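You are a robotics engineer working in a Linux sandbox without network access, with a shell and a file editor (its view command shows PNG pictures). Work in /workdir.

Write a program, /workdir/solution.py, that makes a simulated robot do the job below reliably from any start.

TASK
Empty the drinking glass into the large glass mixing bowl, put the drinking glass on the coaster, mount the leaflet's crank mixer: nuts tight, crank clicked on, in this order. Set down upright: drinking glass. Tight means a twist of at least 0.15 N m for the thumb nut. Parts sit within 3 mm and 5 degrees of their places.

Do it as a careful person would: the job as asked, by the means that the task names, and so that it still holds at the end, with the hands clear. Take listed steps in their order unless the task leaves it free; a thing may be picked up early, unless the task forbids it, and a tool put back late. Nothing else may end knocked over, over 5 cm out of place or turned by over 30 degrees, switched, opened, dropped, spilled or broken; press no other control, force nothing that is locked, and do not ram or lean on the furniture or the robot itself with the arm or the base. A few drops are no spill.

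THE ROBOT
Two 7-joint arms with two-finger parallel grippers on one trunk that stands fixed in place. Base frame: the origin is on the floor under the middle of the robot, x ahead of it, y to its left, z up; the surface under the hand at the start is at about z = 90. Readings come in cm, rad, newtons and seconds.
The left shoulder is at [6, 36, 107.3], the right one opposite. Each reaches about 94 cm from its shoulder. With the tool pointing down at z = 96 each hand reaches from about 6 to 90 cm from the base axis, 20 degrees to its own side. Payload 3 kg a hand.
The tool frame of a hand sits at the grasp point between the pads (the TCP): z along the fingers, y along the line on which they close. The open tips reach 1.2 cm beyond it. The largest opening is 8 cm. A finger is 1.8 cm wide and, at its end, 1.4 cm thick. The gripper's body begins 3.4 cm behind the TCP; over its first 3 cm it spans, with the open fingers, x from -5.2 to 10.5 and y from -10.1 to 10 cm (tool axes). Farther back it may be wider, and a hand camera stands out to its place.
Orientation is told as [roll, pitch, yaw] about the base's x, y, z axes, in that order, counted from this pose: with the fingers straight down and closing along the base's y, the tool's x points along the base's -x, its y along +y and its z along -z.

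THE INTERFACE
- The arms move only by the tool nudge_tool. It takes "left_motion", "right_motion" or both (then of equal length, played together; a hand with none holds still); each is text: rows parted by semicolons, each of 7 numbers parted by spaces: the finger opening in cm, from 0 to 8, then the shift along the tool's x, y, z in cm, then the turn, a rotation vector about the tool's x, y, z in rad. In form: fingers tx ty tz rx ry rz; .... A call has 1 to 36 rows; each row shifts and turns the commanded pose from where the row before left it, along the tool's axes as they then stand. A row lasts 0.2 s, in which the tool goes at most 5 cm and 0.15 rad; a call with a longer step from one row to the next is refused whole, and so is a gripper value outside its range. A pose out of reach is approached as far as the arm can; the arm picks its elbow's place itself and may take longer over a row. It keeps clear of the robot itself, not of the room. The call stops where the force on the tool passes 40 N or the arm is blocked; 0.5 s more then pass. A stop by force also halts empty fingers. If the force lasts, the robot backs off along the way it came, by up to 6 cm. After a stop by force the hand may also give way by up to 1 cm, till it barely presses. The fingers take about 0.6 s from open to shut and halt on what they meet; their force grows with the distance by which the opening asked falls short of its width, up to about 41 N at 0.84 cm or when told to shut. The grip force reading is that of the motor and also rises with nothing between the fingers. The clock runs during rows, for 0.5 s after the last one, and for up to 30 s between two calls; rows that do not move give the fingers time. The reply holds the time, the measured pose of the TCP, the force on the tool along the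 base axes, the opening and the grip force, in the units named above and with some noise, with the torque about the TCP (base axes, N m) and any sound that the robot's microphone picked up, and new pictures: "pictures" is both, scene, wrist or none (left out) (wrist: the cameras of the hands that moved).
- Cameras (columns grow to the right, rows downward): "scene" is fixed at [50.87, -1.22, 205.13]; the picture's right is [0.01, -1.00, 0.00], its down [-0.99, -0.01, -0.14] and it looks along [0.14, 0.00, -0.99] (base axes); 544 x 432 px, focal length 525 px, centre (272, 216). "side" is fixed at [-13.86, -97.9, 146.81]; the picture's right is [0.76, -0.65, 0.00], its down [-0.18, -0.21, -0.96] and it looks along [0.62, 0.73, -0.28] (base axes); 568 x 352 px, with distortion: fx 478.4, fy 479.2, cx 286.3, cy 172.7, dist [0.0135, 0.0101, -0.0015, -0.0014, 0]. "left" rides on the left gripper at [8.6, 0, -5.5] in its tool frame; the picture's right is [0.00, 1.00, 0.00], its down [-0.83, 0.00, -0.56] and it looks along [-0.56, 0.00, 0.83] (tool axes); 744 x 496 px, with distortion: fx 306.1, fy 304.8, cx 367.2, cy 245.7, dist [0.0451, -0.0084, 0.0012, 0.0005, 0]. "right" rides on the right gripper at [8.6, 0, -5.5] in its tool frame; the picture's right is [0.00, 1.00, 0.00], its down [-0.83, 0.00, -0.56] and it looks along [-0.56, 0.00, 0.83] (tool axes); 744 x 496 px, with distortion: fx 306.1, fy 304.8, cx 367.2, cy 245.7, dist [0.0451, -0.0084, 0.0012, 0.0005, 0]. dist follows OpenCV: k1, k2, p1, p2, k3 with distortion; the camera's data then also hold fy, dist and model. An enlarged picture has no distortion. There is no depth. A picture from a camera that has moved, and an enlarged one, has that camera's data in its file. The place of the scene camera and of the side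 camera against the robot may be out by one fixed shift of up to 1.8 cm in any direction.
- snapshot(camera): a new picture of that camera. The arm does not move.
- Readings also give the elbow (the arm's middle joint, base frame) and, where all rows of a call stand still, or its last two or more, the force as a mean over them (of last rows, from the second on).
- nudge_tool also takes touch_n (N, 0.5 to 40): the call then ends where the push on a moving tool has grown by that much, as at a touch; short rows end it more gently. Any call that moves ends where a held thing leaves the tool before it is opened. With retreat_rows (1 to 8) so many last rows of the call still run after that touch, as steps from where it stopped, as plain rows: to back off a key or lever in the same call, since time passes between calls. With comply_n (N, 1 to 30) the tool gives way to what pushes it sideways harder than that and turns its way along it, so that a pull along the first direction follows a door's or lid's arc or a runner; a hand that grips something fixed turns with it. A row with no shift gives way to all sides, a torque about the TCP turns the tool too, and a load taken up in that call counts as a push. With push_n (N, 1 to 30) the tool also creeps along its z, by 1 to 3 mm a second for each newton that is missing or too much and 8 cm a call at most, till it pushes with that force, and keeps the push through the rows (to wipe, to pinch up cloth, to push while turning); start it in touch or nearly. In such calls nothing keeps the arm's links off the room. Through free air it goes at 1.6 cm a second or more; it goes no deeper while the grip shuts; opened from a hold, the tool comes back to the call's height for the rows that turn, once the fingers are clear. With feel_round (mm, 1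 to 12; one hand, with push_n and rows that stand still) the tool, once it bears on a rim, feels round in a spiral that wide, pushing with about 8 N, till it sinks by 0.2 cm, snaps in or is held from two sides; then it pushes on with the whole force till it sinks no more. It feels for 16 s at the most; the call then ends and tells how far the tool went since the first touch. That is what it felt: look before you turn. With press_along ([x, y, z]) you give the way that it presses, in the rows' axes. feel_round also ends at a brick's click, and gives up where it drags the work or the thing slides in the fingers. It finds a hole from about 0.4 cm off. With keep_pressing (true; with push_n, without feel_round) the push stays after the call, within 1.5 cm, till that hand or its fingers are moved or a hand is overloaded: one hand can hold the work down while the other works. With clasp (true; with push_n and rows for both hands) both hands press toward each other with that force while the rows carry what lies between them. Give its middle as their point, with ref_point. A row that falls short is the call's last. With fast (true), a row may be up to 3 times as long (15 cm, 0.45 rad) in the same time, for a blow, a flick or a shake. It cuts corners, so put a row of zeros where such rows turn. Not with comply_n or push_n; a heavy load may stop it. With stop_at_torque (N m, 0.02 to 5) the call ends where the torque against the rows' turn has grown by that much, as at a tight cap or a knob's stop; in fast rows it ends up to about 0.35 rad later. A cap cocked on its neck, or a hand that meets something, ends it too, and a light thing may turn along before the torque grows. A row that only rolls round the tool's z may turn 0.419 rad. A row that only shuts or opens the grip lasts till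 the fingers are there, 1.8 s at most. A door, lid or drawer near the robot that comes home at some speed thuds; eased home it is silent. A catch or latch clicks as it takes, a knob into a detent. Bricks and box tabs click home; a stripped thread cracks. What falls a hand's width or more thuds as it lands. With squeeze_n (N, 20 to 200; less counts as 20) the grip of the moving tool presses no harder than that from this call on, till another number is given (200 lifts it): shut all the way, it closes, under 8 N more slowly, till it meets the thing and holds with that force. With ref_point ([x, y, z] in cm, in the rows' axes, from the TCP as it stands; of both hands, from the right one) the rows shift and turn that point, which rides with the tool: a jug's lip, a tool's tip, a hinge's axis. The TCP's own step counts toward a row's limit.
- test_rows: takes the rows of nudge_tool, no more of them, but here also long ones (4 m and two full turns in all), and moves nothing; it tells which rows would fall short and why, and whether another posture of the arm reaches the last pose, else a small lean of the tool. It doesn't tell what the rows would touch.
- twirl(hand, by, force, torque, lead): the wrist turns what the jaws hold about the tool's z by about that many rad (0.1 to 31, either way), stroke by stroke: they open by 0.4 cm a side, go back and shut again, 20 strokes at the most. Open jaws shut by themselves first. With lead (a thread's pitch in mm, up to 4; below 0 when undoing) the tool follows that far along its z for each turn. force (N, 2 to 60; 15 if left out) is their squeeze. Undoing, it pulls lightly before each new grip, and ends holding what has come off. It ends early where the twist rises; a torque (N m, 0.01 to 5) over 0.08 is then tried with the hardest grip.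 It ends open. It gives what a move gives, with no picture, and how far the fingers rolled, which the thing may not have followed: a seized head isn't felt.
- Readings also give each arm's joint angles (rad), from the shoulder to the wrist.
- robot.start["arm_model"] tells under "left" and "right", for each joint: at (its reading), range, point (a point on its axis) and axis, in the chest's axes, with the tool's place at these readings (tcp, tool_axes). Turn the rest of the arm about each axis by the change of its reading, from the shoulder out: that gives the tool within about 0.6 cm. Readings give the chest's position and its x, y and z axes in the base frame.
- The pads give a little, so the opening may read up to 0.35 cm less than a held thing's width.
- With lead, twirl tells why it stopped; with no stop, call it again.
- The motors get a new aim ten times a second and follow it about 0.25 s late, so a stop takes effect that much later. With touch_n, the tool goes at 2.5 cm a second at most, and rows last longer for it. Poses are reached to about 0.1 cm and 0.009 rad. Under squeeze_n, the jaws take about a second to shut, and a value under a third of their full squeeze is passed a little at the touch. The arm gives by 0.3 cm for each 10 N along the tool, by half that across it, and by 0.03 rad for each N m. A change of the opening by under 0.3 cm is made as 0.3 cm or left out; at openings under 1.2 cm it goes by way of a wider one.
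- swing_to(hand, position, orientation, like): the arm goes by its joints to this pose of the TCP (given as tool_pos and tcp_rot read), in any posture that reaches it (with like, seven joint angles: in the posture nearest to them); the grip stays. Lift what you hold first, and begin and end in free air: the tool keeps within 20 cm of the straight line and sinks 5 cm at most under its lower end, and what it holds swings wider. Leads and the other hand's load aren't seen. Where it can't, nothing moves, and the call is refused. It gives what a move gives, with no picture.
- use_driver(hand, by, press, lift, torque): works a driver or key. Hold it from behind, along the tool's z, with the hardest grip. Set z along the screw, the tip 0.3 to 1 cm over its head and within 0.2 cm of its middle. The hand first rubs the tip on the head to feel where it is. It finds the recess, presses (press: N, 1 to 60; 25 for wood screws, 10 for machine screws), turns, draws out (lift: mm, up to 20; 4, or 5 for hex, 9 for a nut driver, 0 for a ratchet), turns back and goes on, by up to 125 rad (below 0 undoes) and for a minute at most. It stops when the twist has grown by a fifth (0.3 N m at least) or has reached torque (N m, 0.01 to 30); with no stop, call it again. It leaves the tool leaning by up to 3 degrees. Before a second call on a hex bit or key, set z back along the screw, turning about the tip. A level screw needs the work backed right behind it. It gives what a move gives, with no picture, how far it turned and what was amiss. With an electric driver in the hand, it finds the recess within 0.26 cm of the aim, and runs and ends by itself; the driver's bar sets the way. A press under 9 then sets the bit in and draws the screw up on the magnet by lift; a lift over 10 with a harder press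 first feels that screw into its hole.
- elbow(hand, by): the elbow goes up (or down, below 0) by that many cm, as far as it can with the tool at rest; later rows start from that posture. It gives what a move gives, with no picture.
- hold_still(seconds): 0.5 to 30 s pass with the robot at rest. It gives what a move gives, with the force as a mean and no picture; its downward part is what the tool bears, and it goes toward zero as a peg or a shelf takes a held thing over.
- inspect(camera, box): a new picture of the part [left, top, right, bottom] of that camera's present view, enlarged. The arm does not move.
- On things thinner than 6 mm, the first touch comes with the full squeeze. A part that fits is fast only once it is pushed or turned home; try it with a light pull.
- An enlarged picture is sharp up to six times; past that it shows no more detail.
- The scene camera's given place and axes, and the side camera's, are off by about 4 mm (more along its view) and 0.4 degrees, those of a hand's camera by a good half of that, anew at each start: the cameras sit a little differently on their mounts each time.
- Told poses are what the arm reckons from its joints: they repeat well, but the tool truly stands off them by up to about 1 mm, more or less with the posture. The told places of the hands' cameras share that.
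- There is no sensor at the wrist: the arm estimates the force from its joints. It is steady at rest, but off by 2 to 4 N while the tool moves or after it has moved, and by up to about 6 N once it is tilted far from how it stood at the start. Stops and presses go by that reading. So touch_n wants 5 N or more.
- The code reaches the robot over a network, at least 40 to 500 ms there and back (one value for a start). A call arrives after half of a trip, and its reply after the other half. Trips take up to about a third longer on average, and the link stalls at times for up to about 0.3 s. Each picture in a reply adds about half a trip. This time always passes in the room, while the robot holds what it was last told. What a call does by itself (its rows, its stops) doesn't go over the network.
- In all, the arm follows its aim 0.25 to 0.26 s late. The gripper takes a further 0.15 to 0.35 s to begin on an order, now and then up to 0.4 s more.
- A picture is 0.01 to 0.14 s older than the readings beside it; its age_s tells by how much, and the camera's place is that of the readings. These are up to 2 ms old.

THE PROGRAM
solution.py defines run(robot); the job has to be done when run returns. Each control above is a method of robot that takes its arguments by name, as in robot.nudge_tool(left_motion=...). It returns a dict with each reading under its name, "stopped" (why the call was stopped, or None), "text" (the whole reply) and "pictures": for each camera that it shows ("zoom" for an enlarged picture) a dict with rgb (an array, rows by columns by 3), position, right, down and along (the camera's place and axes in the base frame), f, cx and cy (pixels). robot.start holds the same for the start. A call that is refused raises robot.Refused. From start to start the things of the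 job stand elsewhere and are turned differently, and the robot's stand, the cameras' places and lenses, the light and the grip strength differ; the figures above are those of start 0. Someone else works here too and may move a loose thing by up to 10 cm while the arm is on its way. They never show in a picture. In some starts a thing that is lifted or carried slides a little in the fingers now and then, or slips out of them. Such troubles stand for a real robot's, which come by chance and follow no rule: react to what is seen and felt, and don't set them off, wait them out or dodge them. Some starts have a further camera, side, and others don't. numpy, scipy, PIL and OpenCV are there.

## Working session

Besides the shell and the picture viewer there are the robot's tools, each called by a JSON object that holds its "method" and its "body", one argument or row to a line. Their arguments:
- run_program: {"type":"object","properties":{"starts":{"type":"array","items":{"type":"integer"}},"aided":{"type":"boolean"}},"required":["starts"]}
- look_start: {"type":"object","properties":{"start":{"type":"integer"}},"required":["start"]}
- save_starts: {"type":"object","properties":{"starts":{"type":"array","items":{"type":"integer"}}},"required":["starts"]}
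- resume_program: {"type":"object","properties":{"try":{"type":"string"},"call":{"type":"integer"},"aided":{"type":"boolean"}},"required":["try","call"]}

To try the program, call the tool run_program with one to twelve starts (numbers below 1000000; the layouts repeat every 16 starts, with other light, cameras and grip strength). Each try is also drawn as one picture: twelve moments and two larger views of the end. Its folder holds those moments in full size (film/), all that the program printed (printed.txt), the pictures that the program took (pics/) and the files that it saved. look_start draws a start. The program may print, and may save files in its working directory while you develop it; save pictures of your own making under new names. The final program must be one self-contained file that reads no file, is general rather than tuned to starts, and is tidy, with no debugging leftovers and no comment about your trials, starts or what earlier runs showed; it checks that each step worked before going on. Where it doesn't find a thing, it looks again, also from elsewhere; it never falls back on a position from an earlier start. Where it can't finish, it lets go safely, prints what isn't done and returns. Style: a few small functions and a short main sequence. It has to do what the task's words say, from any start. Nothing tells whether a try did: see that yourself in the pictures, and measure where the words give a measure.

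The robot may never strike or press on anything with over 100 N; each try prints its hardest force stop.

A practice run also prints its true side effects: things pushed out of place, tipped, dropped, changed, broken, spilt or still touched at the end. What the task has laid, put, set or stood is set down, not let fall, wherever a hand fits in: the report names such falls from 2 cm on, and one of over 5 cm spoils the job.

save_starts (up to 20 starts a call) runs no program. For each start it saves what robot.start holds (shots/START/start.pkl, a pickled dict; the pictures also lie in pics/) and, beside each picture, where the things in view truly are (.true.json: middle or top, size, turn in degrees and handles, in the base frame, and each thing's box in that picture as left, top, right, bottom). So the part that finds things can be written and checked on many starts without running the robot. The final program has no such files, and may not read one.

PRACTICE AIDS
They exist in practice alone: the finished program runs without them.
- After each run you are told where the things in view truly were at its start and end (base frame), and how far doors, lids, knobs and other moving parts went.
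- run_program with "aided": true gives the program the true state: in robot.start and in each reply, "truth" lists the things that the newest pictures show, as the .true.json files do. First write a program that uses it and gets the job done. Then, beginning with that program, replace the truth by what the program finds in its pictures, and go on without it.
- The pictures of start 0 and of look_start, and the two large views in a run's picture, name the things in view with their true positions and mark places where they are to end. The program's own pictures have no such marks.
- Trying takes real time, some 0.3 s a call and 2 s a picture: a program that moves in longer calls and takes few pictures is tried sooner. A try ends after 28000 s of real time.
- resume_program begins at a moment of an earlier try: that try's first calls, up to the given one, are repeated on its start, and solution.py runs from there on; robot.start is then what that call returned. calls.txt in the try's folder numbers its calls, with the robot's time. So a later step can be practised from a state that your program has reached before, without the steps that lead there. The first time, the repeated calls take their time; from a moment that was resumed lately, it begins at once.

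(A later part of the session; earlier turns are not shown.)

```bash
cd /workdir; cat src/g_job.py
```

```text
# ---------------------------------------------------------------- looking, taking and putting

# Where a hand looks the table over from: x, y on its own side, z and pitch.
LOOKOUTS = [(52, 34, 128, 0.3), (68, 30, 124, 0.15), (68, 8, 122, 0), (50, 8, 128, 0.3)]
# For each part: what it goes on, its poses there and how far above them it is clear of that.
MOUNTS = {
    'glass': ('coaster', [all_ways(shift(z=0.6), 24)], 2),
    'bridge': ('bowl', [all_ways(turn(Z, pi / 2) @ shift(z=11.35), 2)], 3),
    'beater': ('bridge', [[shift(x) @ spin for spin in all_ways(shift(), 24)] for x in (HOLE, -HOLE)], 10.6),
    'gearbox': ('bridge', [all_ways(shift(z=0.68), 2)], 3.2),
    'nut': ('bridge', [[shift(x) @ spin for spin in all_ways(shift(z=1.68), 24)] for x in (STUD, -STUD)], 2.2),
    'crank': ('gearbox', [all_ways(shift(z=4.1), 2)], 1.7),
}
# A held part may be as it was, have sagged or have turned: the support that each needs more, and the doubt.
SLIDES = [(0, [0.03] * 3 + [0.003] * 3), (0.02, [0.04, 0.04, 0.6] + [0.003] * 3), (0.06, [0.4] * 3 + [0.12] * 3)]
# Larger slips: out of the fingers and about their line, or down and about any axis of the tool.
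PIVOTS = [turn(Y, angle / 10) @ shift(side / 2, 0, out)
          for angle, side, out in product(range(-10, 11), range(-2, 3), np.arange(0, 3, 0.4))]
TWISTS = [(shift(z=-sag), turn(axis, angle)) for sag, axis, angle in product((0, 1), (X, Y, Z), (-0.6, -0.3, 0.3, 0.6))]
# Where a part is tried, along the tool's x and y, till it goes home.
AIMS = [(0, 0), (0.13, 0), (-0.13, 0), (0, 0.13), (0, -0.13), *product((0.18, -0.18), repeat=2)]


class Cell:
    """The arms and what is known of the table.

    missed: things where they were last known. glimpses: near views in which one was missed.
    failed: tool poses of grasps that did not work. planned: the stops for the part that was last taken.
    slid: how far the bowl has been slid aside."""

    def __init__(self, robot):
        self.robot, self.arms = robot, [Arm(robot, side) for side in ('left', 'right')]
        self.things, self.missed, self.failed, self.glimpses = [], [], [], []
        self.surveys, self.slid, self.bowl_doubted = 0, np.zeros(3), False
        self.clutter = self.places = self.planned = None
        self.table = Thing('coaster', shift(z=TABLE))

    def all(self, kind, loose=False):
        found = [thing for thing in self.things if thing.kind == kind and not (loose and thing.base)]
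        if not found:
            raise Trouble(f'the {kind} is not to be seen')
        return found

    def holder(self):
        return next((arm for arm in self.arms if arm.held), None)

    def others(self, *but):
        return [thing for thing in self.things if thing not in (*but, *[arm.held for arm in self.arms])]

    def screens(self, *but):
        return [(thing.shape, thing.pose) for thing in self.others(*but) if thing.kind != 'glass']

    def room(self, *but):
        return Room(self.others(*but), self.clutter)

    def stack(self, thing):
        """A thing and all that is seated on it."""
        return [thing, *[part for rider in self.things if rider.base is thing for part in self.stack(rider)]]

    def relocate(self, thing, pose):
        """Moves a thing with all that is on it. The seated gearbox takes the bridge along."""
        change = pose @ inv(thing.pose)
        for part in self.stack(thing.kind == 'gearbox' and thing.base or thing):
            part.pose = change @ part.pose

    def route(self, arm, goal):
        """A way to a pose high over the table, or None."""
        route = self.things and self.room().route(arm, arm.joints, arm.pose, goal, round(arm.width, 1), arm.load, -2)
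        way = route[0] if route else [shift(z=max(0, 122 - arm.pose[2, 3])) @ arm.pose, goal]
        return way if arm.reaches(way) else None

    def make_way(self, arm=None):
        """Parks the arms but this one and one that steadies something."""
        for other in self.arms:
            if other is not arm and not other.exit and norm(place(other.pose) - place(other.park)) > 2:
                if way := self.route(other, other.park):
                    other.go(*way)
                if not other.held and (not way or abs(other.joints - HOME).max() > 0.8):
                    other.swing_home()

    def survey(self):
        """Looks the table over, each time from other places, and finds anew what is not where it was."""
        views, self.glimpses, self.planned = self.glimpses, [], None
        back, yaw = [(0, 0), (8, 0.4), (3, -0.4)][self.surveys % 3]
        for arm in self.arms:
            self.make_way(arm)
            shots = []
            if not arm.held and arm.opening < 8:
                arm.set_fingers(8)
            for x, y, z, pitch in LOOKOUTS:
                if way := self.route(arm, tool_pose((x - back, y * arm.sign, z), yaw * arm.sign, 0 if arm.held else pitch)):
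                    arm.go(*way)
                shots.append((arm.snapshot(), arm.pose))
            if not self.surveys:
                arm.calibrate(shots)
            views += [arm.view(*shot) for shot in shots]
        self.surveys += 1
        lost = [thing for thing in self.others() if not thing.base and not self.finds_again(thing, views)]
        known = [thing for thing in self.things if thing not in lost]
        self.missed += lost
        self.things = find_things(views, known, self.missed)
        for old in lost:
            new = next((thing for thing in self.things[len(known):] if thing.kind == old.kind), None)
            if new and len(self.stack(old)) > 1:
                self.relocate(old, shift(*new.at - old.at) @ old.pose)
                self.things[self.things.index(new)], old.score = old, new.score
            elif not new and old.kind not in MOUNTS:
                self.things.append(old)
        self.clutter, self.places = find_clutter(views, self.others())

    def finds_again(self, thing, views):
        screens = screens_of(self.others(thing))
        pose, score = thing.refit(best_views(views, thing.middle, 4, []) or views, doubt_of(thing.kind, thing.pose), screens)
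        return min(score, thing.score) > NEEDED[thing.kind] and thing.distance(pose) < 0.8

    def look(self, arm):
        """A view from the arm's camera. The hold on its load is measured in it."""
        picture = arm.snapshot()
        if arm.held:
            self.measure_hold(arm, arm.view(picture, arm.pose, False))
        return arm.view(picture, arm.pose)

    def measure_hold(self, arm, view):
        def refit(cost, doubt, guess=None):
            pose = part.refit([view], doubt, screens, shift(*place(arm.pose)), guess)[0]
            return pose, support(match_edges(part.shape, pose, view, 0.06, screens), 0.08, shown) - cost
        part, screens, start = arm.held, self.screens(), inv(arm.grasp.pose)
        shown = match_edges(part.shape, part.pose, view, 0.06, screens)[:, 8].sum()
        finds, firm = [refit(*slide) for slide in SLIDES], False
        if part.kind == 'glass':
            # It tapers, so the opening tells how far it has sunk in the fingers.
            sunk = 5 * (arm.width - arm.held_width)
            finds.append(refit(*SLIDES[1], arm.pose @ start @ shift(z=-sunk)))
            firm = sunk < 0.4
        if max(score for _, score in finds) < 0.6 and not firm:
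            guesses = likeliest(part.shape, [arm.pose @ pivot @ start for pivot in PIVOTS], [view], shown)
            finds += [refit(0.12, [0.4] * 3 + [0.03] * 3, guess) for guess in guesses[:8]]
        if max(score for _, score in finds) < 0.35 and part.kind != 'glass':
            finds += [refit(0.17, SLIDES[2][1], sag @ arm.pose @ twist @ arm.grip) for sag, twist in TWISTS]
        pose, score = max(finds, key=lambda find: find[1])
        if score < 0.25 and not firm or arm.width < 0.2:
            raise Trouble(f'the {part.kind} has slipped in the hand')
        part.pose, arm.grip = pose, inv(arm.pose) @ pose

    def measure(self, thing, views):
        """Sets a thing's pose from near views. Tells how far that is from the one known before."""
        screens = self.screens(thing)
        if thing.kind == 'bowl' and views[-1].camera[2, 2] > -0.97:
            return self.mind_bowl(thing, views)
        if max(view.sees(apply(thing.pose, thing.shape.cloud), screens).mean() for view in views) < 0.05:
            return 0
        pose, score = thing.search(views, screens)
        if score < 0.27:
            thing.score, self.glimpses = 0, views[-1:]
            raise Trouble(f'the {thing.kind} is not where it was')
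        moved = thing.distance(pose)
        # The coaster is measured better from afar than past the glass.
        if thing.kind == 'coaster' and moved < 0.5:
            return 0
        if stands_level(thing.kind, thing.pose) and stands_level(thing.kind, pose):
            pose = shift(*place(pose)[:2], thing.at[2]) @ turn(Z, heading(pose[:3, 0]))
        self.relocate(thing, pose)
        return moved

    def mind_bowl(self, bowl, views):
        """Seen aslant, the rim is too faint to be measured. It can raise a doubt, but only once in a row."""
        pose, score = bowl.refit(views, doubt_of('bowl', bowl.pose), self.screens(bowl))
        doubted, self.bowl_doubted = self.bowl_doubted, score < 0.12 or bowl.distance(pose) > 1.2
        if self.bowl_doubted and not doubted:
            raise Trouble('the bowl may not be where it was')
        return 0

    def overview(self):
        """Measures the bowl from straight above, where its rim shows truly, and returns that view."""
        bowl = self.all('bowl')[0]
        free = sorted([arm for arm in self.arms if not arm.held], key=lambda arm: -arm.sign * bowl.at[1])
        for arm, yaw in product(free, (0, 0.6, 1.2, 1.6)):
            tool = tool_pose((0, 0, 0), yaw * arm.sign, 0.6)
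            tool = shift(*bowl.at + 36 * Z - apply(tool, (8.6, 0, -5.5))) @ tool
            if arm.stretch(tool) < 78:
                self.make_way(arm)
                if way := self.route(arm, tool):
                    arm.set_fingers(8)
                    arm.go(*way)
                    view = self.look(arm)
                    self.measure(bowl, [view])
                    return view
        raise Trouble('the bowl is out of reach')

    def seats(self, kind):
        """The seats for a kind of part that are still free."""
        base, sites, depth = MOUNTS[kind]
        base = self.all(base)[0]
        taken = [thing.at for thing in self.things if thing.kind == kind and thing.base]
        return [Seat(base, poses, depth) for poses in sites if all(norm(place(base.pose @ poses[0]) - at) > 2 for at in taken)]

    def note_seat(self, part):
        """Notes a loose part as seated if it lies in one of its places."""
        for seat in self.seats(part.kind):
            pose = min(seat.base.pose @ np.array(seat.poses), key=part.distance)
            if part.distance(pose) < (0.4 if part.kind == 'glass' else 0.9):
                part.base, part.pose = seat.base, pose

    def bare_place(self, x, y):
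        return tuple(min(self.places, key=lambda spot: norm(spot - (x, y))))

    def stops(self, part):
        """The seats for a part, then places on the table to take it anew, each with the test that it leads on."""
        room, stops = self.room(part), [(self.seats(part.kind), None)]
        spots = {self.bare_place(*wish) for wish in ((56, 0), (52, 18), (52, -18), (42, 0))}
        for poses in rests(part):
            def leads_on(arm, grip, pose, seats=stops[-1][0], use=MOUNT if len(stops) == 1 else CARRY, known={}):
                if (key := (use, pose.tobytes())) not in known:
                    staged = Thing(part.kind, pose)
                    known[key] = plan_move(room, open_grasps(self.arms, staged, use, []), staged, seats, None, [1.0])
                return known[key]
            stops.append(([Seat(self.table, [shift(*spot) @ pose for pose in poses], 2) for spot in spots], leads_on))
        return stops

    def plan(self, parts, suits=None):
        """A part, and a plan that takes it to its seat, or else to a stop on the way, or else pushes it free; or None."""
        self.make_way()
        for level, part in product(range(3), parts):
            room, stops = self.room(part), self.stops(part)
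            if level < len(stops):
                choices = open_grasps(self.arms, part, CARRY if level else MOUNT, self.failed)
                plan = plan_move(room, choices, part, stops[level][0], stops[level][1] or suits)
            else:
                plan = part.kind == 'beater' and plan_shove(room, open_grasps(self.arms, part, SHOVE, self.failed), part)
            if plan:
                self.planned = stops
                return part, plan
        self.failed.clear()

    def reach_for(self, part, choices):
        """Brings an open hand round the bowl or a part on it, by the first arm and grasp that will do. Returns the arm."""
        room = self.room(*self.stack(part.base)) if part.base else self.room()
        for arm, grasp in choices:
            self.make_way(arm)
            if (entry := plan_entry(room, arm, part, grasp, 0.3)) and arm.reaches(entry[0] + entry[1]):
                self.approach(room, part, Plan(arm, grasp, *entry[:2]))
                return arm
        raise Trouble(f'no hand can get at the {part.kind}')

    def approach(self, room, part, plan):
        """Brings the open hand round a part, minding the part on the way."""
        arm, grasp = plan.arm, plan.grasp
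        self.failed.append(plan.entry[-1])
        arm.set_fingers(grasp.opening)
        arm.go(*plan.way)
        views = [self.look(arm)]
        self.measure(part, views)
        tool = part.pose @ grasp.pose
        if norm(rotvec(tool, plan.entry[-1])) > 0.35 or room.hand_gap(shift(z=0.3) @ tool, grasp.opening) < 0.1:
            raise Trouble(f'the {part.kind} cannot be taken as planned')
        steps = [place(pose - plan.entry[-1]) for pose in plan.entry[:-1]]
        entry = [shift(*step) @ tool for step in (*steps, 0.8 * unit(steps[-1]))]
        arm.go(entry[0])
        arm.grasp, arm.exit = grasp, entry[-2::-1]
        if not all(map(arm.creep, entry[1:])):
            raise Trouble(f'the hand met something on its way to the {part.kind}')
        self.measure(part, [*views, self.look(arm)])
        if norm(rotvec(part.pose @ grasp.pose, tool)) > 0.25 or not arm.creep(part.pose @ grasp.pose):
            raise Trouble(f'the hand does not get round the {part.kind}')
        self.failed.pop()

    def close(self, arm, part):
        """Shuts the hand on a part and measures the part as the fingers have lined it up."""
        arm.set_fingers(0)
        off_middle = apply(inv(arm.pose) @ part.pose, place(arm.grasp.pose))[1]
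        self.relocate(part, shift(*-off_middle * arm.pose[:3, 1]) @ part.pose)
        self.failed.append(arm.pose)
        if arm.width < 0.2 or abs(arm.width - arm.grasp.width) > 0.8 or self.measure(part, [self.look(arm)]) > 1.6:
            part.score = 0
            raise Trouble(f'the fingers have no good hold on the {part.kind}')
        self.failed.pop()

    def take(self, part, plan):
        arm = plan.arm
        self.approach(self.room(part), part, plan)
        if plan.push is not None:
            arm.drag(plan.push, 6)
            raise Trouble(f'the {part.kind} had to be pushed free')
        self.close(arm, part)
        arm.held, arm.grip, arm.held_width = part, inv(arm.pose) @ part.pose, arm.width
        for least in (1.0, 0.6, 0.3, 0):
            if lift := plan_lift(self.room(), arm, arm.joints, arm.pose, part, arm.grip, round(arm.width, 1), least):
                break
        else:
            self.failed.append(arm.pose)
            raise Trouble(f'there is no way to lift the {part.kind}')
        arm.exit = []
        arm.go(*lift[0], step=2.5)
        self.look(arm)
        return arm

    def align(self, arm, seat, pose, height, asides=()):
        """Brings the load to a height over its seat, by what the camera shows of both."""
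        def hover():
            return shift(z=height) @ seat.base.pose @ pose @ inv(arm.grip)
        views, room = [], self.room()
        for aside in asides:
            tool = shift(*unit(hover()[:3, 1] * [1, 1, 0]) * aside) @ hover()
            if room.trace(arm, arm.joints, [arm.pose, tool], round(arm.width, 1), arm.load) is not None:
                arm.go(tool)
                views.append(self.look(arm))
        for _ in range(4):
            if norm(rotvec(hover(), arm.pose)) > 0.35:
                break
            arm.go(hover())
            views.append(self.look(arm))
            if seat.base is not self.table:
                self.measure(seat.base, views)
            if arm.held.distance(hover() @ arm.grip) < 0.4:
                return
        raise Trouble(f'the {arm.held.kind} does not come into line')

    def sink(self, arm, tool, top, bottom, step):
        """Goes down between two heights over a tool pose, first by short steps that steer it onto the plumb line."""
        return all(arm.feel(shift(z=z) @ tool, step=step) < 0.3 for z in (top - 0.2, top - 0.5, top - 0.8, bottom))

    def lower(self, arm, seat, pose, offset):
        """Lowers the load onto its seat, offset along the tool's x and y. Tells whether it went all the way."""
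        part, staged, height = arm.held, seat.base is self.table, seat.depth
        self.align(arm, seat, pose, height, (3.5, -3.5) * (not staged and part.kind in ('gearbox', 'nut', 'crank')))
        if height > 5:
            if not self.sink(arm, seat.base.pose @ pose @ inv(arm.grip), height, 2.4, 0.4):
                return False
            self.align(arm, seat, pose, height := 2.4)
        goal = seat.base.pose @ pose
        self.sink(arm, goal @ inv(arm.grip) @ shift(*offset), height, -0.3, 0.12)
        self.look(arm)
        return abs(apply(part.pose, part.shape.corners) - apply(goal, part.shape.corners))[:, 2].max() < (1 if staged else 0.45)

    def release(self, arm, part):
        """Opens the hand and draws it off. A glass that has slipped is wedged by its rim, so the hand first slides down it."""
        wedged, arm.held, arm.exit = arm.held and arm.glass_slipped, None, []
        arm.set_fingers(release_opening(arm.grasp))
        if wedged:
            arm.move(part.pose @ arm.grasp.pose, step=0.3, angle=0.05, touch_n=30)
        steps = entries(arm.pose, part.pose, arm.grasp)[0][::-1]
        arm.go(*[shift(*step * (1.3 if wedged else 1)) @ arm.pose for step in steps], step=2)

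    def put(self, arm):
        """Puts the load on its seat, or else at a stop on the way."""
        self.make_way(arm)
        part, room, stops = arm.held, self.room(), (self.planned or self.stops(arm.held))[arm.grasp.use < MOUNT:]
        for stop in stops + [(seats, None) for seats, suits in stops if suits]:
            if delivery := plan_delivery(room, arm, arm.joints, [arm.pose], part.shape, arm.grip, arm.grasp, *stop, 0.3):
                break
        else:
            self.set_down(arm)
            raise Trouble(f'there is no way to carry the {part.kind} on')
        seat, pose, way = delivery
        arm.go(*way, step=2.5)
        for offset in AIMS:
            if self.lower(arm, seat, pose, offset):
                break
            arm.go(shift(z=seat.depth + (seat.base.pose @ pose)[2, 3] - part.at[2]) @ arm.pose, step=1)
        else:
            (self.set_down if seat.base is self.table else self.put_aside)(arm)
            raise Trouble(f'the {part.kind} does not go home')
        if part.kind == 'crank' and seat.base is not self.table:
            self.click(arm)
            part.base, pose = seat.base, shift(z=-0.7) @ pose
        self.release(arm, part)
        part.pose = seat.base.pose @ pose
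        if not part.base:
            self.measure(part, [self.look(arm)])
        if seat.base is self.table:
            part.settle(self.things)

    def put_aside(self, arm):
        arm.grasp = arm.grasp._replace(use=CARRY)
        self.put(arm)

    def click(self, arm):
        clicked = (any('snap' in arm.send(np.zeros((8, 6)), push_n=push)['text'] for push in (20, 30))
                   or 'snap' in arm.send([(0, 0, 0.04, 0, 0, 0)] * 8)['text'])
        arm.send(np.zeros((8, 6)), push_n=5)
        if not clicked:
            raise Trouble('the crank does not click on')

    def set_down(self, arm):
        """Lowers the load onto a bare place till it touches, the glass upright, and lets go."""
        part, spot = arm.held, self.bare_place(46, 18 * arm.sign)
        tilt = unit(np.cross(part.pose[:3, 2], Z)) * np.arccos(min(1, part.pose[2, 2])) * (part.kind == 'glass')
        arm.move(shift(z=max(0, 120 - arm.pose[2, 3])) @ about(place(arm.pose), turn(tilt)) @ arm.pose)
        arm.go(shift(*spot - part.middle[:2]) @ arm.pose)
        arm.feel(shift(z=TABLE + 1 - arm.pose[2, 3]) @ arm.pose, step=0.4)
        self.release(arm, part)

    def let_go(self):
        """Frees the hands from what they are round, and from a load that has slipped out of place."""
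        reply = self.robot.hold_still(seconds=1)
        for arm in self.arms:
            arm.read(reply)
            if arm.held and arm.width < 0.2:
                self.things.remove(arm.held)
                self.missed.append(arm.held)
                arm.held = None
            if way := arm.exit:
                arm.held, arm.exit = None, []
                arm.set_fingers(arm.grasp.opening)
                arm.move(*way, step=1)
        if arm := self.holder():
            try:
                self.look(arm)
            except Trouble:
                return self.set_down(arm)
            if arm.glass_slipped:
                self.put_aside(arm)
```

```bash
cd /workdir; cat src/h_main.py; cat src/e_arm.py
```

```text
# ---------------------------------------------------------------- the job

def slide_bowl(cell, moves):
    """Drags the bowl by its rim, by the first of the moves for which there is room."""
    cell.overview()
    bowl = cell.all('bowl')[0]
    room = cell.room(*cell.stack(bowl))
    for move in moves:
        swept = apply(bowl.pose, bowl.shape.cloud) + np.linspace(move / 5, move, 5)[:, None]
        if room.tree.query(swept)[0].min() > 1.2 and swept[..., 0].min() > 29:
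            choices = [(arm, grasp) for arm, grasp in open_grasps(cell.arms, bowl, MOUNT, cell.failed)
                       if room.hand_gap(shift(*move) @ bowl.pose @ grasp.pose, grasp.opening) > 0.5]
            ahead = unit(move) @ bowl.pose[:3, :3]
            arm = cell.reach_for(bowl, sorted(choices, key=lambda choice: -round(ahead @ place(choice[1].pose))))
            arm.set_fingers(0)
            moved = arm.drag(move, 22)
            cell.slid += moved
            cell.relocate(bowl, shift(*moved) @ bowl.pose)
            return cell.let_go()
    raise Trouble('there is no room to slide the bowl')


def fetch(cell, parts, suits=None):
    """Takes one of the parts and returns the arm. The bowl is slid away from a beater that lies too close under it."""
    if found := cell.plan(parts, suits):
        return cell.take(*found)
    apart = (cell.all('bowl')[0].at - parts[0].middle) * [1, 1, 0]
    if parts[0].kind == 'beater' and norm(apart) < 22:
        moves = [apply(spin, length * X) for length in (9, 5) for spin in all_ways(shift(), 24)]
        slide_bowl(cell, sorted([move for move in moves if move @ unit(apart) > 3], key=lambda move: -move @ apart))
    raise Trouble(f'no hand can get at the {parts[0].kind}')


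def slide_back(cell):
    if norm(cell.slid) > 2.5:
        slide_bowl(cell, [-share * cell.slid for share in (1, 0.85, 0.7)])
    if norm(cell.slid) > 4:
        raise Trouble('the bowl is not back in its place')


def tip(cell, arm, poses):
    """Takes the glass through the poses and back, by the hold that it has then. Tells whether it has run empty."""
    glass = arm.held
    try:
        arm.go(*poses @ inv(arm.grip), step=1, angle=0.036)
        arm.read(cell.robot.hold_still(seconds=3))
        cell.look(arm)
        return glass.pose[2, 2] < -0.1
    finally:
        arm.go(*[pose @ inv(arm.grip) for pose in poses[::-1] if pose[2, 2] > min(glass.pose[2, 2], 0.99)])


def pour(cell):
    """Empties the glass into the bowl. A glass that cannot be poured as it is held is set down and taken anew."""
    bowl, glasses = cell.all('bowl')[0], cell.all('glass')
    for _ in range(4):
        arm = cell.holder() or fetch(cell, glasses, lambda arm, grip, _: plan_pour(cell.room(*glasses), arm, grip, bowl))
        cell.make_way(arm)
        if not arm.glass_slipped and (plan := plan_pour(cell.room(), arm, arm.grip, bowl)):
            arm.go(*plan[0], step=2.5)
            cell.measure(bowl, [cell.look(arm)])
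            if not arm.glass_slipped and tip(cell, arm, plan[1] @ arm.grip):
                return
        cell.put_aside(arm)
    raise Trouble('the glass does not get empty')


def mount(cell, kind, count=1):
    """Goes on till so many parts of a kind are seated."""
    if kind == 'bridge':
        cell.overview()
    for _ in range(9):
        for part in cell.others():
            if part.kind == kind != 'crank' and not part.base:
                cell.note_seat(part)
        if sum(bool(part.base) for part in cell.all(kind)) >= count:
            return
        cell.put(cell.holder() or fetch(cell, cell.all(kind, loose=True)))
    raise Trouble(f'the {kind} does not stay in its place')


def from_above(arms, part):
    return [(arm, grasp) for arm, grasp in open_grasps(arms, part, MOUNT, []) if grasp.pose[2, 2] < -0.999]


def stroke(arm, sink, step, torque):
    """Grips the nut with the wrist wound back and turns it on. Tells whether the twist rose to torque."""
    arm.roll(arm.spare_roll()[0])
    arm.set_fingers(0)
    if abs(arm.width - arm.grasp.width) > 0.5:
        raise Trouble('the fingers have no good hold on the nut')
    stopped = arm.roll(min(12 * step, arm.spare_roll()[1]), step, sink, stop_at_torque=torque)['stopped']
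    arm.set_fingers(arm.grasp.opening)
    return 'torque' in (stopped or '')


def run_down(arm, nut, gearbox):
    """Turns the nut till it is tight, follows it down and leaves the wrist as it was. Tells whether it got tight."""
    wound = arm.spare_roll()[0]
    try:
        for _ in range(14):
            sink = np.clip(apply(inv(gearbox.pose), nut.at)[2] - 0.4, 0, 0.076)
            nut.pose = shift(z=-sink) @ nut.pose
            if stroke(arm, sink, 0.4, 0.27) and stroke(arm, 0, 0.1, 0.3) and stroke(arm, 0, 0.1, 0.27):
                return True
    finally:
        arm.set_fingers(arm.grasp.opening)
        arm.roll(arm.spare_roll()[0] - wound)


def screw(cell):
    """One hand steadies the far end of the bridge while the other turns a nut till it is felt and seen to be tight."""
    gearbox, nut = cell.all('gearbox')[0], next(nut for nut in cell.all('nut') if nut.base and not nut.tight)
    end = np.sign(apply(inv(gearbox.pose), nut.at)[0])
    helper, arm = sorted(cell.arms, key=lambda arm: arm.sign * (nut.at - gearbox.at)[1])
    cell.reach_for(gearbox, product([helper], grasps(CARRY, (-7.5 * end, 0, -0.3), 4.8, [90 - 90 * end], (-25, -20, -32))))
    cell.close(helper, gearbox)
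    for highest in (0.52, 0.55, 0.6, 0.7):
        cell.reach_for(nut, from_above([arm], nut))
        firm = run_down(arm, nut, gearbox)
        views = [cell.look(arm)]
        cell.release(arm, nut)
        views.append(cell.look(arm))
        seen = [part.refit(views, [0.3, 0.3, 0.4, 0.003, 0.003, 0.05], cell.screens(part))[0] for part in (gearbox, nut)]
        height = place(seen[1] - seen[0])[2]
        cell.measure(gearbox, views)
        nut.pose, nut.tight = gearbox.pose @ shift(STUD * end, 0, np.clip(height, 0.4, 1)), firm and height < highest
        if nut.tight:
            return cell.release(helper, gearbox)
    raise Trouble('the nut does not get tight')


def centre(cell, kind):
    """Moves the mixer back to the middle of the bowl by one of its parts, should it have shifted."""
    bowl, gearbox, handle = [cell.all(name)[0] for name in ('bowl', 'gearbox', kind)]
    for tolerance in (0.12, 0.14, 0.17, 0.2, 0.23):
        cell.measure(gearbox, [cell.overview()])
        askew = (heading(gearbox.pose[:3, 0]) % pi - pi / 2) * (handle is gearbox)
        change = shift(*bowl.at[:2]) @ turn(Z, -askew) @ shift(*-gearbox.at[:2])
        if norm((bowl.at - gearbox.at)[:2]) < tolerance and abs(askew) < 0.04:
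            return
        arm = cell.reach_for(handle, from_above(cell.arms, handle))
        cell.close(arm, handle)
        arm.feel(change @ arm.pose, step=0.1)
        cell.relocate(gearbox, change @ gearbox.pose)
        cell.release(arm, handle)
    raise Trouble('the mixer does not stay in the middle of the bowl')


STEPS = [('empty the glass into the bowl', pour), ('put the glass on the coaster', mount, 'glass'),
         ('set the bridge on the bowl', mount, 'bridge'), ('hang the first beater', mount, 'beater'),
         ('hang the second beater', mount, 'beater', 2), ('leave the bowl in its place', slide_back),
         ('put the gearbox on', mount, 'gearbox'), ('put the first nut on', mount, 'nut'), ('tighten it', screw),
         ('put the second nut on', mount, 'nut', 2), ('tighten it', screw),
         ('set the mixer straight', centre, 'gearbox'), ('click the crank on', mount, 'crank'),
         ('leave the mixer in the middle of the bowl', centre, 'crank')]


def attempt(cell, step, *details):
    """Does a step and tells whether it worked. After a mishap it looks everything over and tries anew."""
    for tries in range(10):
        try:
            if tries:
                cell.let_go()
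            if tries or not cell.things:
                cell.survey()
            step(cell, *details)
            return True
        except Exception as trouble:
            print(trouble)
    return False


def withdraw(cell):
    cell.let_go()
    if arm := cell.holder():
        cell.set_down(arm)
    cell.make_way()


def run(robot):
    cell = Cell(robot)
    for done, (_, *step) in enumerate(STEPS):
        if not attempt(cell, *step):
            print('Not done:', '; '.join(name for name, *_ in STEPS[done:]))
            break
    attempt(cell, withdraw)


# ---------------------------------------------------------------- the arms

HOME = [0, -0.8, -0.2, 2.3, -0.1, 1.6, -0.1]


class Arm:
    """An arm with its kinematics, its camera and the thing that it holds.

    grip: the held thing's pose in the tool's frame. exit: the way out while the hand is round a thing at rest."""

    def __init__(self, robot, side):
        start, model = robot.start, robot.start['arm_model'][side]
        chest = frame(start['chest axes'], start['chest position'])
        self.robot, self.side, self.sign = robot, side, 1 if side == 'left' else -1
        self.zero, self.limits = np.array(model['at']), np.array(model['range']) + [0.1, -0.1]
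        self.limits[3, 0] = 0.6
        self.pivots, self.axes = apply(chest, model['point']), unit(np.array(model['axis'])) @ chest[:3, :3].T
        self.twists = np.array([np.pad(np.cross(axis, [X, Y, Z, -pivot]).T, ((0, 1), (0, 0)))
                                for axis, pivot in zip(self.axes, self.pivots)])
        self.tip = chest @ frame(model['tool_axes'], model['tcp'])
        self.park = tool_pose((35, 45 * self.sign, 125))
        self.held = self.held_width = self.grasp = self.grip = None
        self.opening, self.correction, self.exit = 8.0, np.eye(4), []
        self.read(start)

    def read(self, reply):
        self.reply, self.joints = reply, np.array(reply[self.side + '_joint angles'])
        self.pose = tool_pose(reply[self.side + '_tool_pos'], *reply[self.side + '_tcp_rot'][::-1])
        self.width = reply[self.side + '_opening']
        if self.held:
            self.held.pose = self.pose @ self.grip
        return reply

    def forward(self, joints):
        """The tool's pose and each joint's pivot and axis."""
        angles = (joints - self.zero)[:, None, None]
        turns = np.eye(4) + sin(angles) * self.twists + (1 - cos(angles)) * self.twists @ self.twists
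        links = np.array(list(accumulate(turns, np.matmul)))
        pivots, axes = np.einsum('nij,knj->kni', links[:, :3, :3], [self.pivots, self.axes])
        return links[-1] @ self.tip, pivots + links[:, :3, 3], axes

    def solve(self, goal, joints):
        """The joint angles with which the arm comes to goal from these, or None."""
        for _ in range(14):
            pose, pivots, axes = self.forward(joints)
            error = np.r_[(place(goal) - place(pose)) / 30, rotvec(goal, pose)]
            if norm(error) < 0.003:
                return joints
            slopes = np.c_[np.cross(axes, place(pose) - pivots) / 30, axes]
            free = (2 * abs(self.limits.T - joints).min(0)).clip(0.05, 1)[:, None] * slopes
            step = free @ np.linalg.solve(slopes.T @ free + 1e-3 * np.eye(6), error * min(1, 0.4 / norm(error)))
            joints = (joints + step).clip(*self.limits.T)

    def stretch(self, tool):
        """How far the wrist is from the shoulder."""
        return norm(apply(tool, -21 * Z) - self.pivots[0])

    def rows(self, way, step, angle):
        poses = [self.pose]
        for pose in way:
            poses += between(poses[-1], pose, step, angle)
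        return [[*place(change), *rotvec(change)] for change in inv(poses[:-1]) @ poses[1:]]

    def motion(self, rows):
        return {self.side + '_motion': '; '.join(' '.join(f'{value:.4f}' for value in (self.opening, *row)) for row in rows)}

    def reaches(self, way):
        """Whether the robot says that the arm can follow a way from where it is."""
        rows = np.array(self.rows(way, 100, 2))[:36]
        allowed = (norm(rows[:, :3], axis=1).cumsum() < 390) & (norm(rows[:, 3:], axis=1).cumsum() < 12)
        return 'short' not in self.robot.test_rows(**self.motion(rows[allowed]))['text']

    def send(self, rows, **options):
        return self.read(self.robot.nudge_tool(**self.motion(rows), pictures='none', **options))

    def move(self, *way, step=4.0, angle=0.12, **options):
        """Goes through the poses. Tells whether it came through without a stop."""
        rows = self.rows(way, step, angle)
        for first in range(0, len(rows), 36):
            if self.send(rows[first:first + 36], **options)['stopped']:
                return False
        return norm(place(self.pose) - place(way[-1])) < 1.5

    def go(self, *way, **options):
        if not self.move(*way, **options) and (self.reply['stopped'] or not self.move(way[-1], **options)):
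            raise Trouble(f"the {self.side} arm fell short: {self.reply['stopped'] or 'out of reach'}")

    def feel(self, *way, step=0.25):
        """Goes gently through the poses, up to a touch. Tells how far short of the last one it stopped."""
        self.move(*way, step=step, angle=0.03, touch_n=6)
        return norm(place(self.pose) - place(way[-1]))

    def creep(self, pose):
        """Feels its way to a pose and tells whether it got there. One touch alone may be noise."""
        return any(self.feel(pose) < 0.6 for _ in range(2))

    def drag(self, move, force):
        """Shifts the hand with what it is round, up to a force. Tells how far it came."""
        start = place(self.pose)
        self.move(shift(*move) @ self.pose, step=0.4, touch_n=force)
        self.exit = [shift(*place(self.pose) - start) @ pose for pose in self.exit]
        return (place(self.pose) - start) * [1, 1, 0]

    def swing_home(self):
        """Rises clear of the table and goes by the joints to the parking place, in the usual posture."""
        self.move(shift(z=max(0, 123 - self.pose[2, 3])) @ self.pose)
        if self.pose[2, 3] < 117:
            raise Trouble(f'the {self.side} arm cannot rise')
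        self.read(self.robot.swing_to(hand=self.side, position=place(self.park).tolist(), orientation=[0, 0, 0], like=HOME))

    def spare_roll(self):
        """How far the wrist can still roll back and on about the tool's z."""
        tool, _, axes = self.forward(self.joints)
        return np.sort((self.limits[6] + [0.15, -0.15] - self.joints[6]) * np.sign(axes[6] @ tool[:3, 2]))

    def roll(self, angle, step=0.4, sink=0.0, **options):
        count = int(abs(angle) / step) + 1
        return self.send([(0, 0, sink, 0, 0, 0)] + [(0, 0, 0, 0, 0, angle / count)] * count, **options)

    def set_fingers(self, opening):
        self.opening = min(opening, 8)
        self.send(np.zeros((1, 6)))

    @property
    def load(self):
        return self.held and (self.held.shape, self.grip)

    @property
    def glass_slipped(self):
        return self.held.kind == 'glass' and self.held.distance(self.pose @ inv(self.grasp.pose)) > 1.2

    def snapshot(self):
        return self.robot.snapshot(camera=self.side)['pictures'][self.side]

    def view(self, picture, pose, with_load=True):
        screens = [(fingers(round(self.width, 1)), pose)]
        if with_load and self.held and self.held.kind != 'glass':
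            screens.append((self.held.shape, pose @ self.grip))
        return View(picture, pose @ self.correction @ inv(pose), screens)

    def calibrate(self, shots):
        """Finds the camera's true place from pictures of the open fingers, each with the tool's pose."""
        views = [View(picture, inv(pose)) for picture, pose in shots]
        fits = [fit(OPEN_PADS, shift(*views[0].camera[:3, 2] * depth), views, [0.5] * 3 + [0.003] * 3,
                    (0.5, 0.25, 0.12, 0.06, 0.03), shift(*views[0].eye)) for depth in (0, -0.5, 0.5, -1, 1)]
        self.correction = inv(max(fits, key=lambda found: found[1])[0])
```

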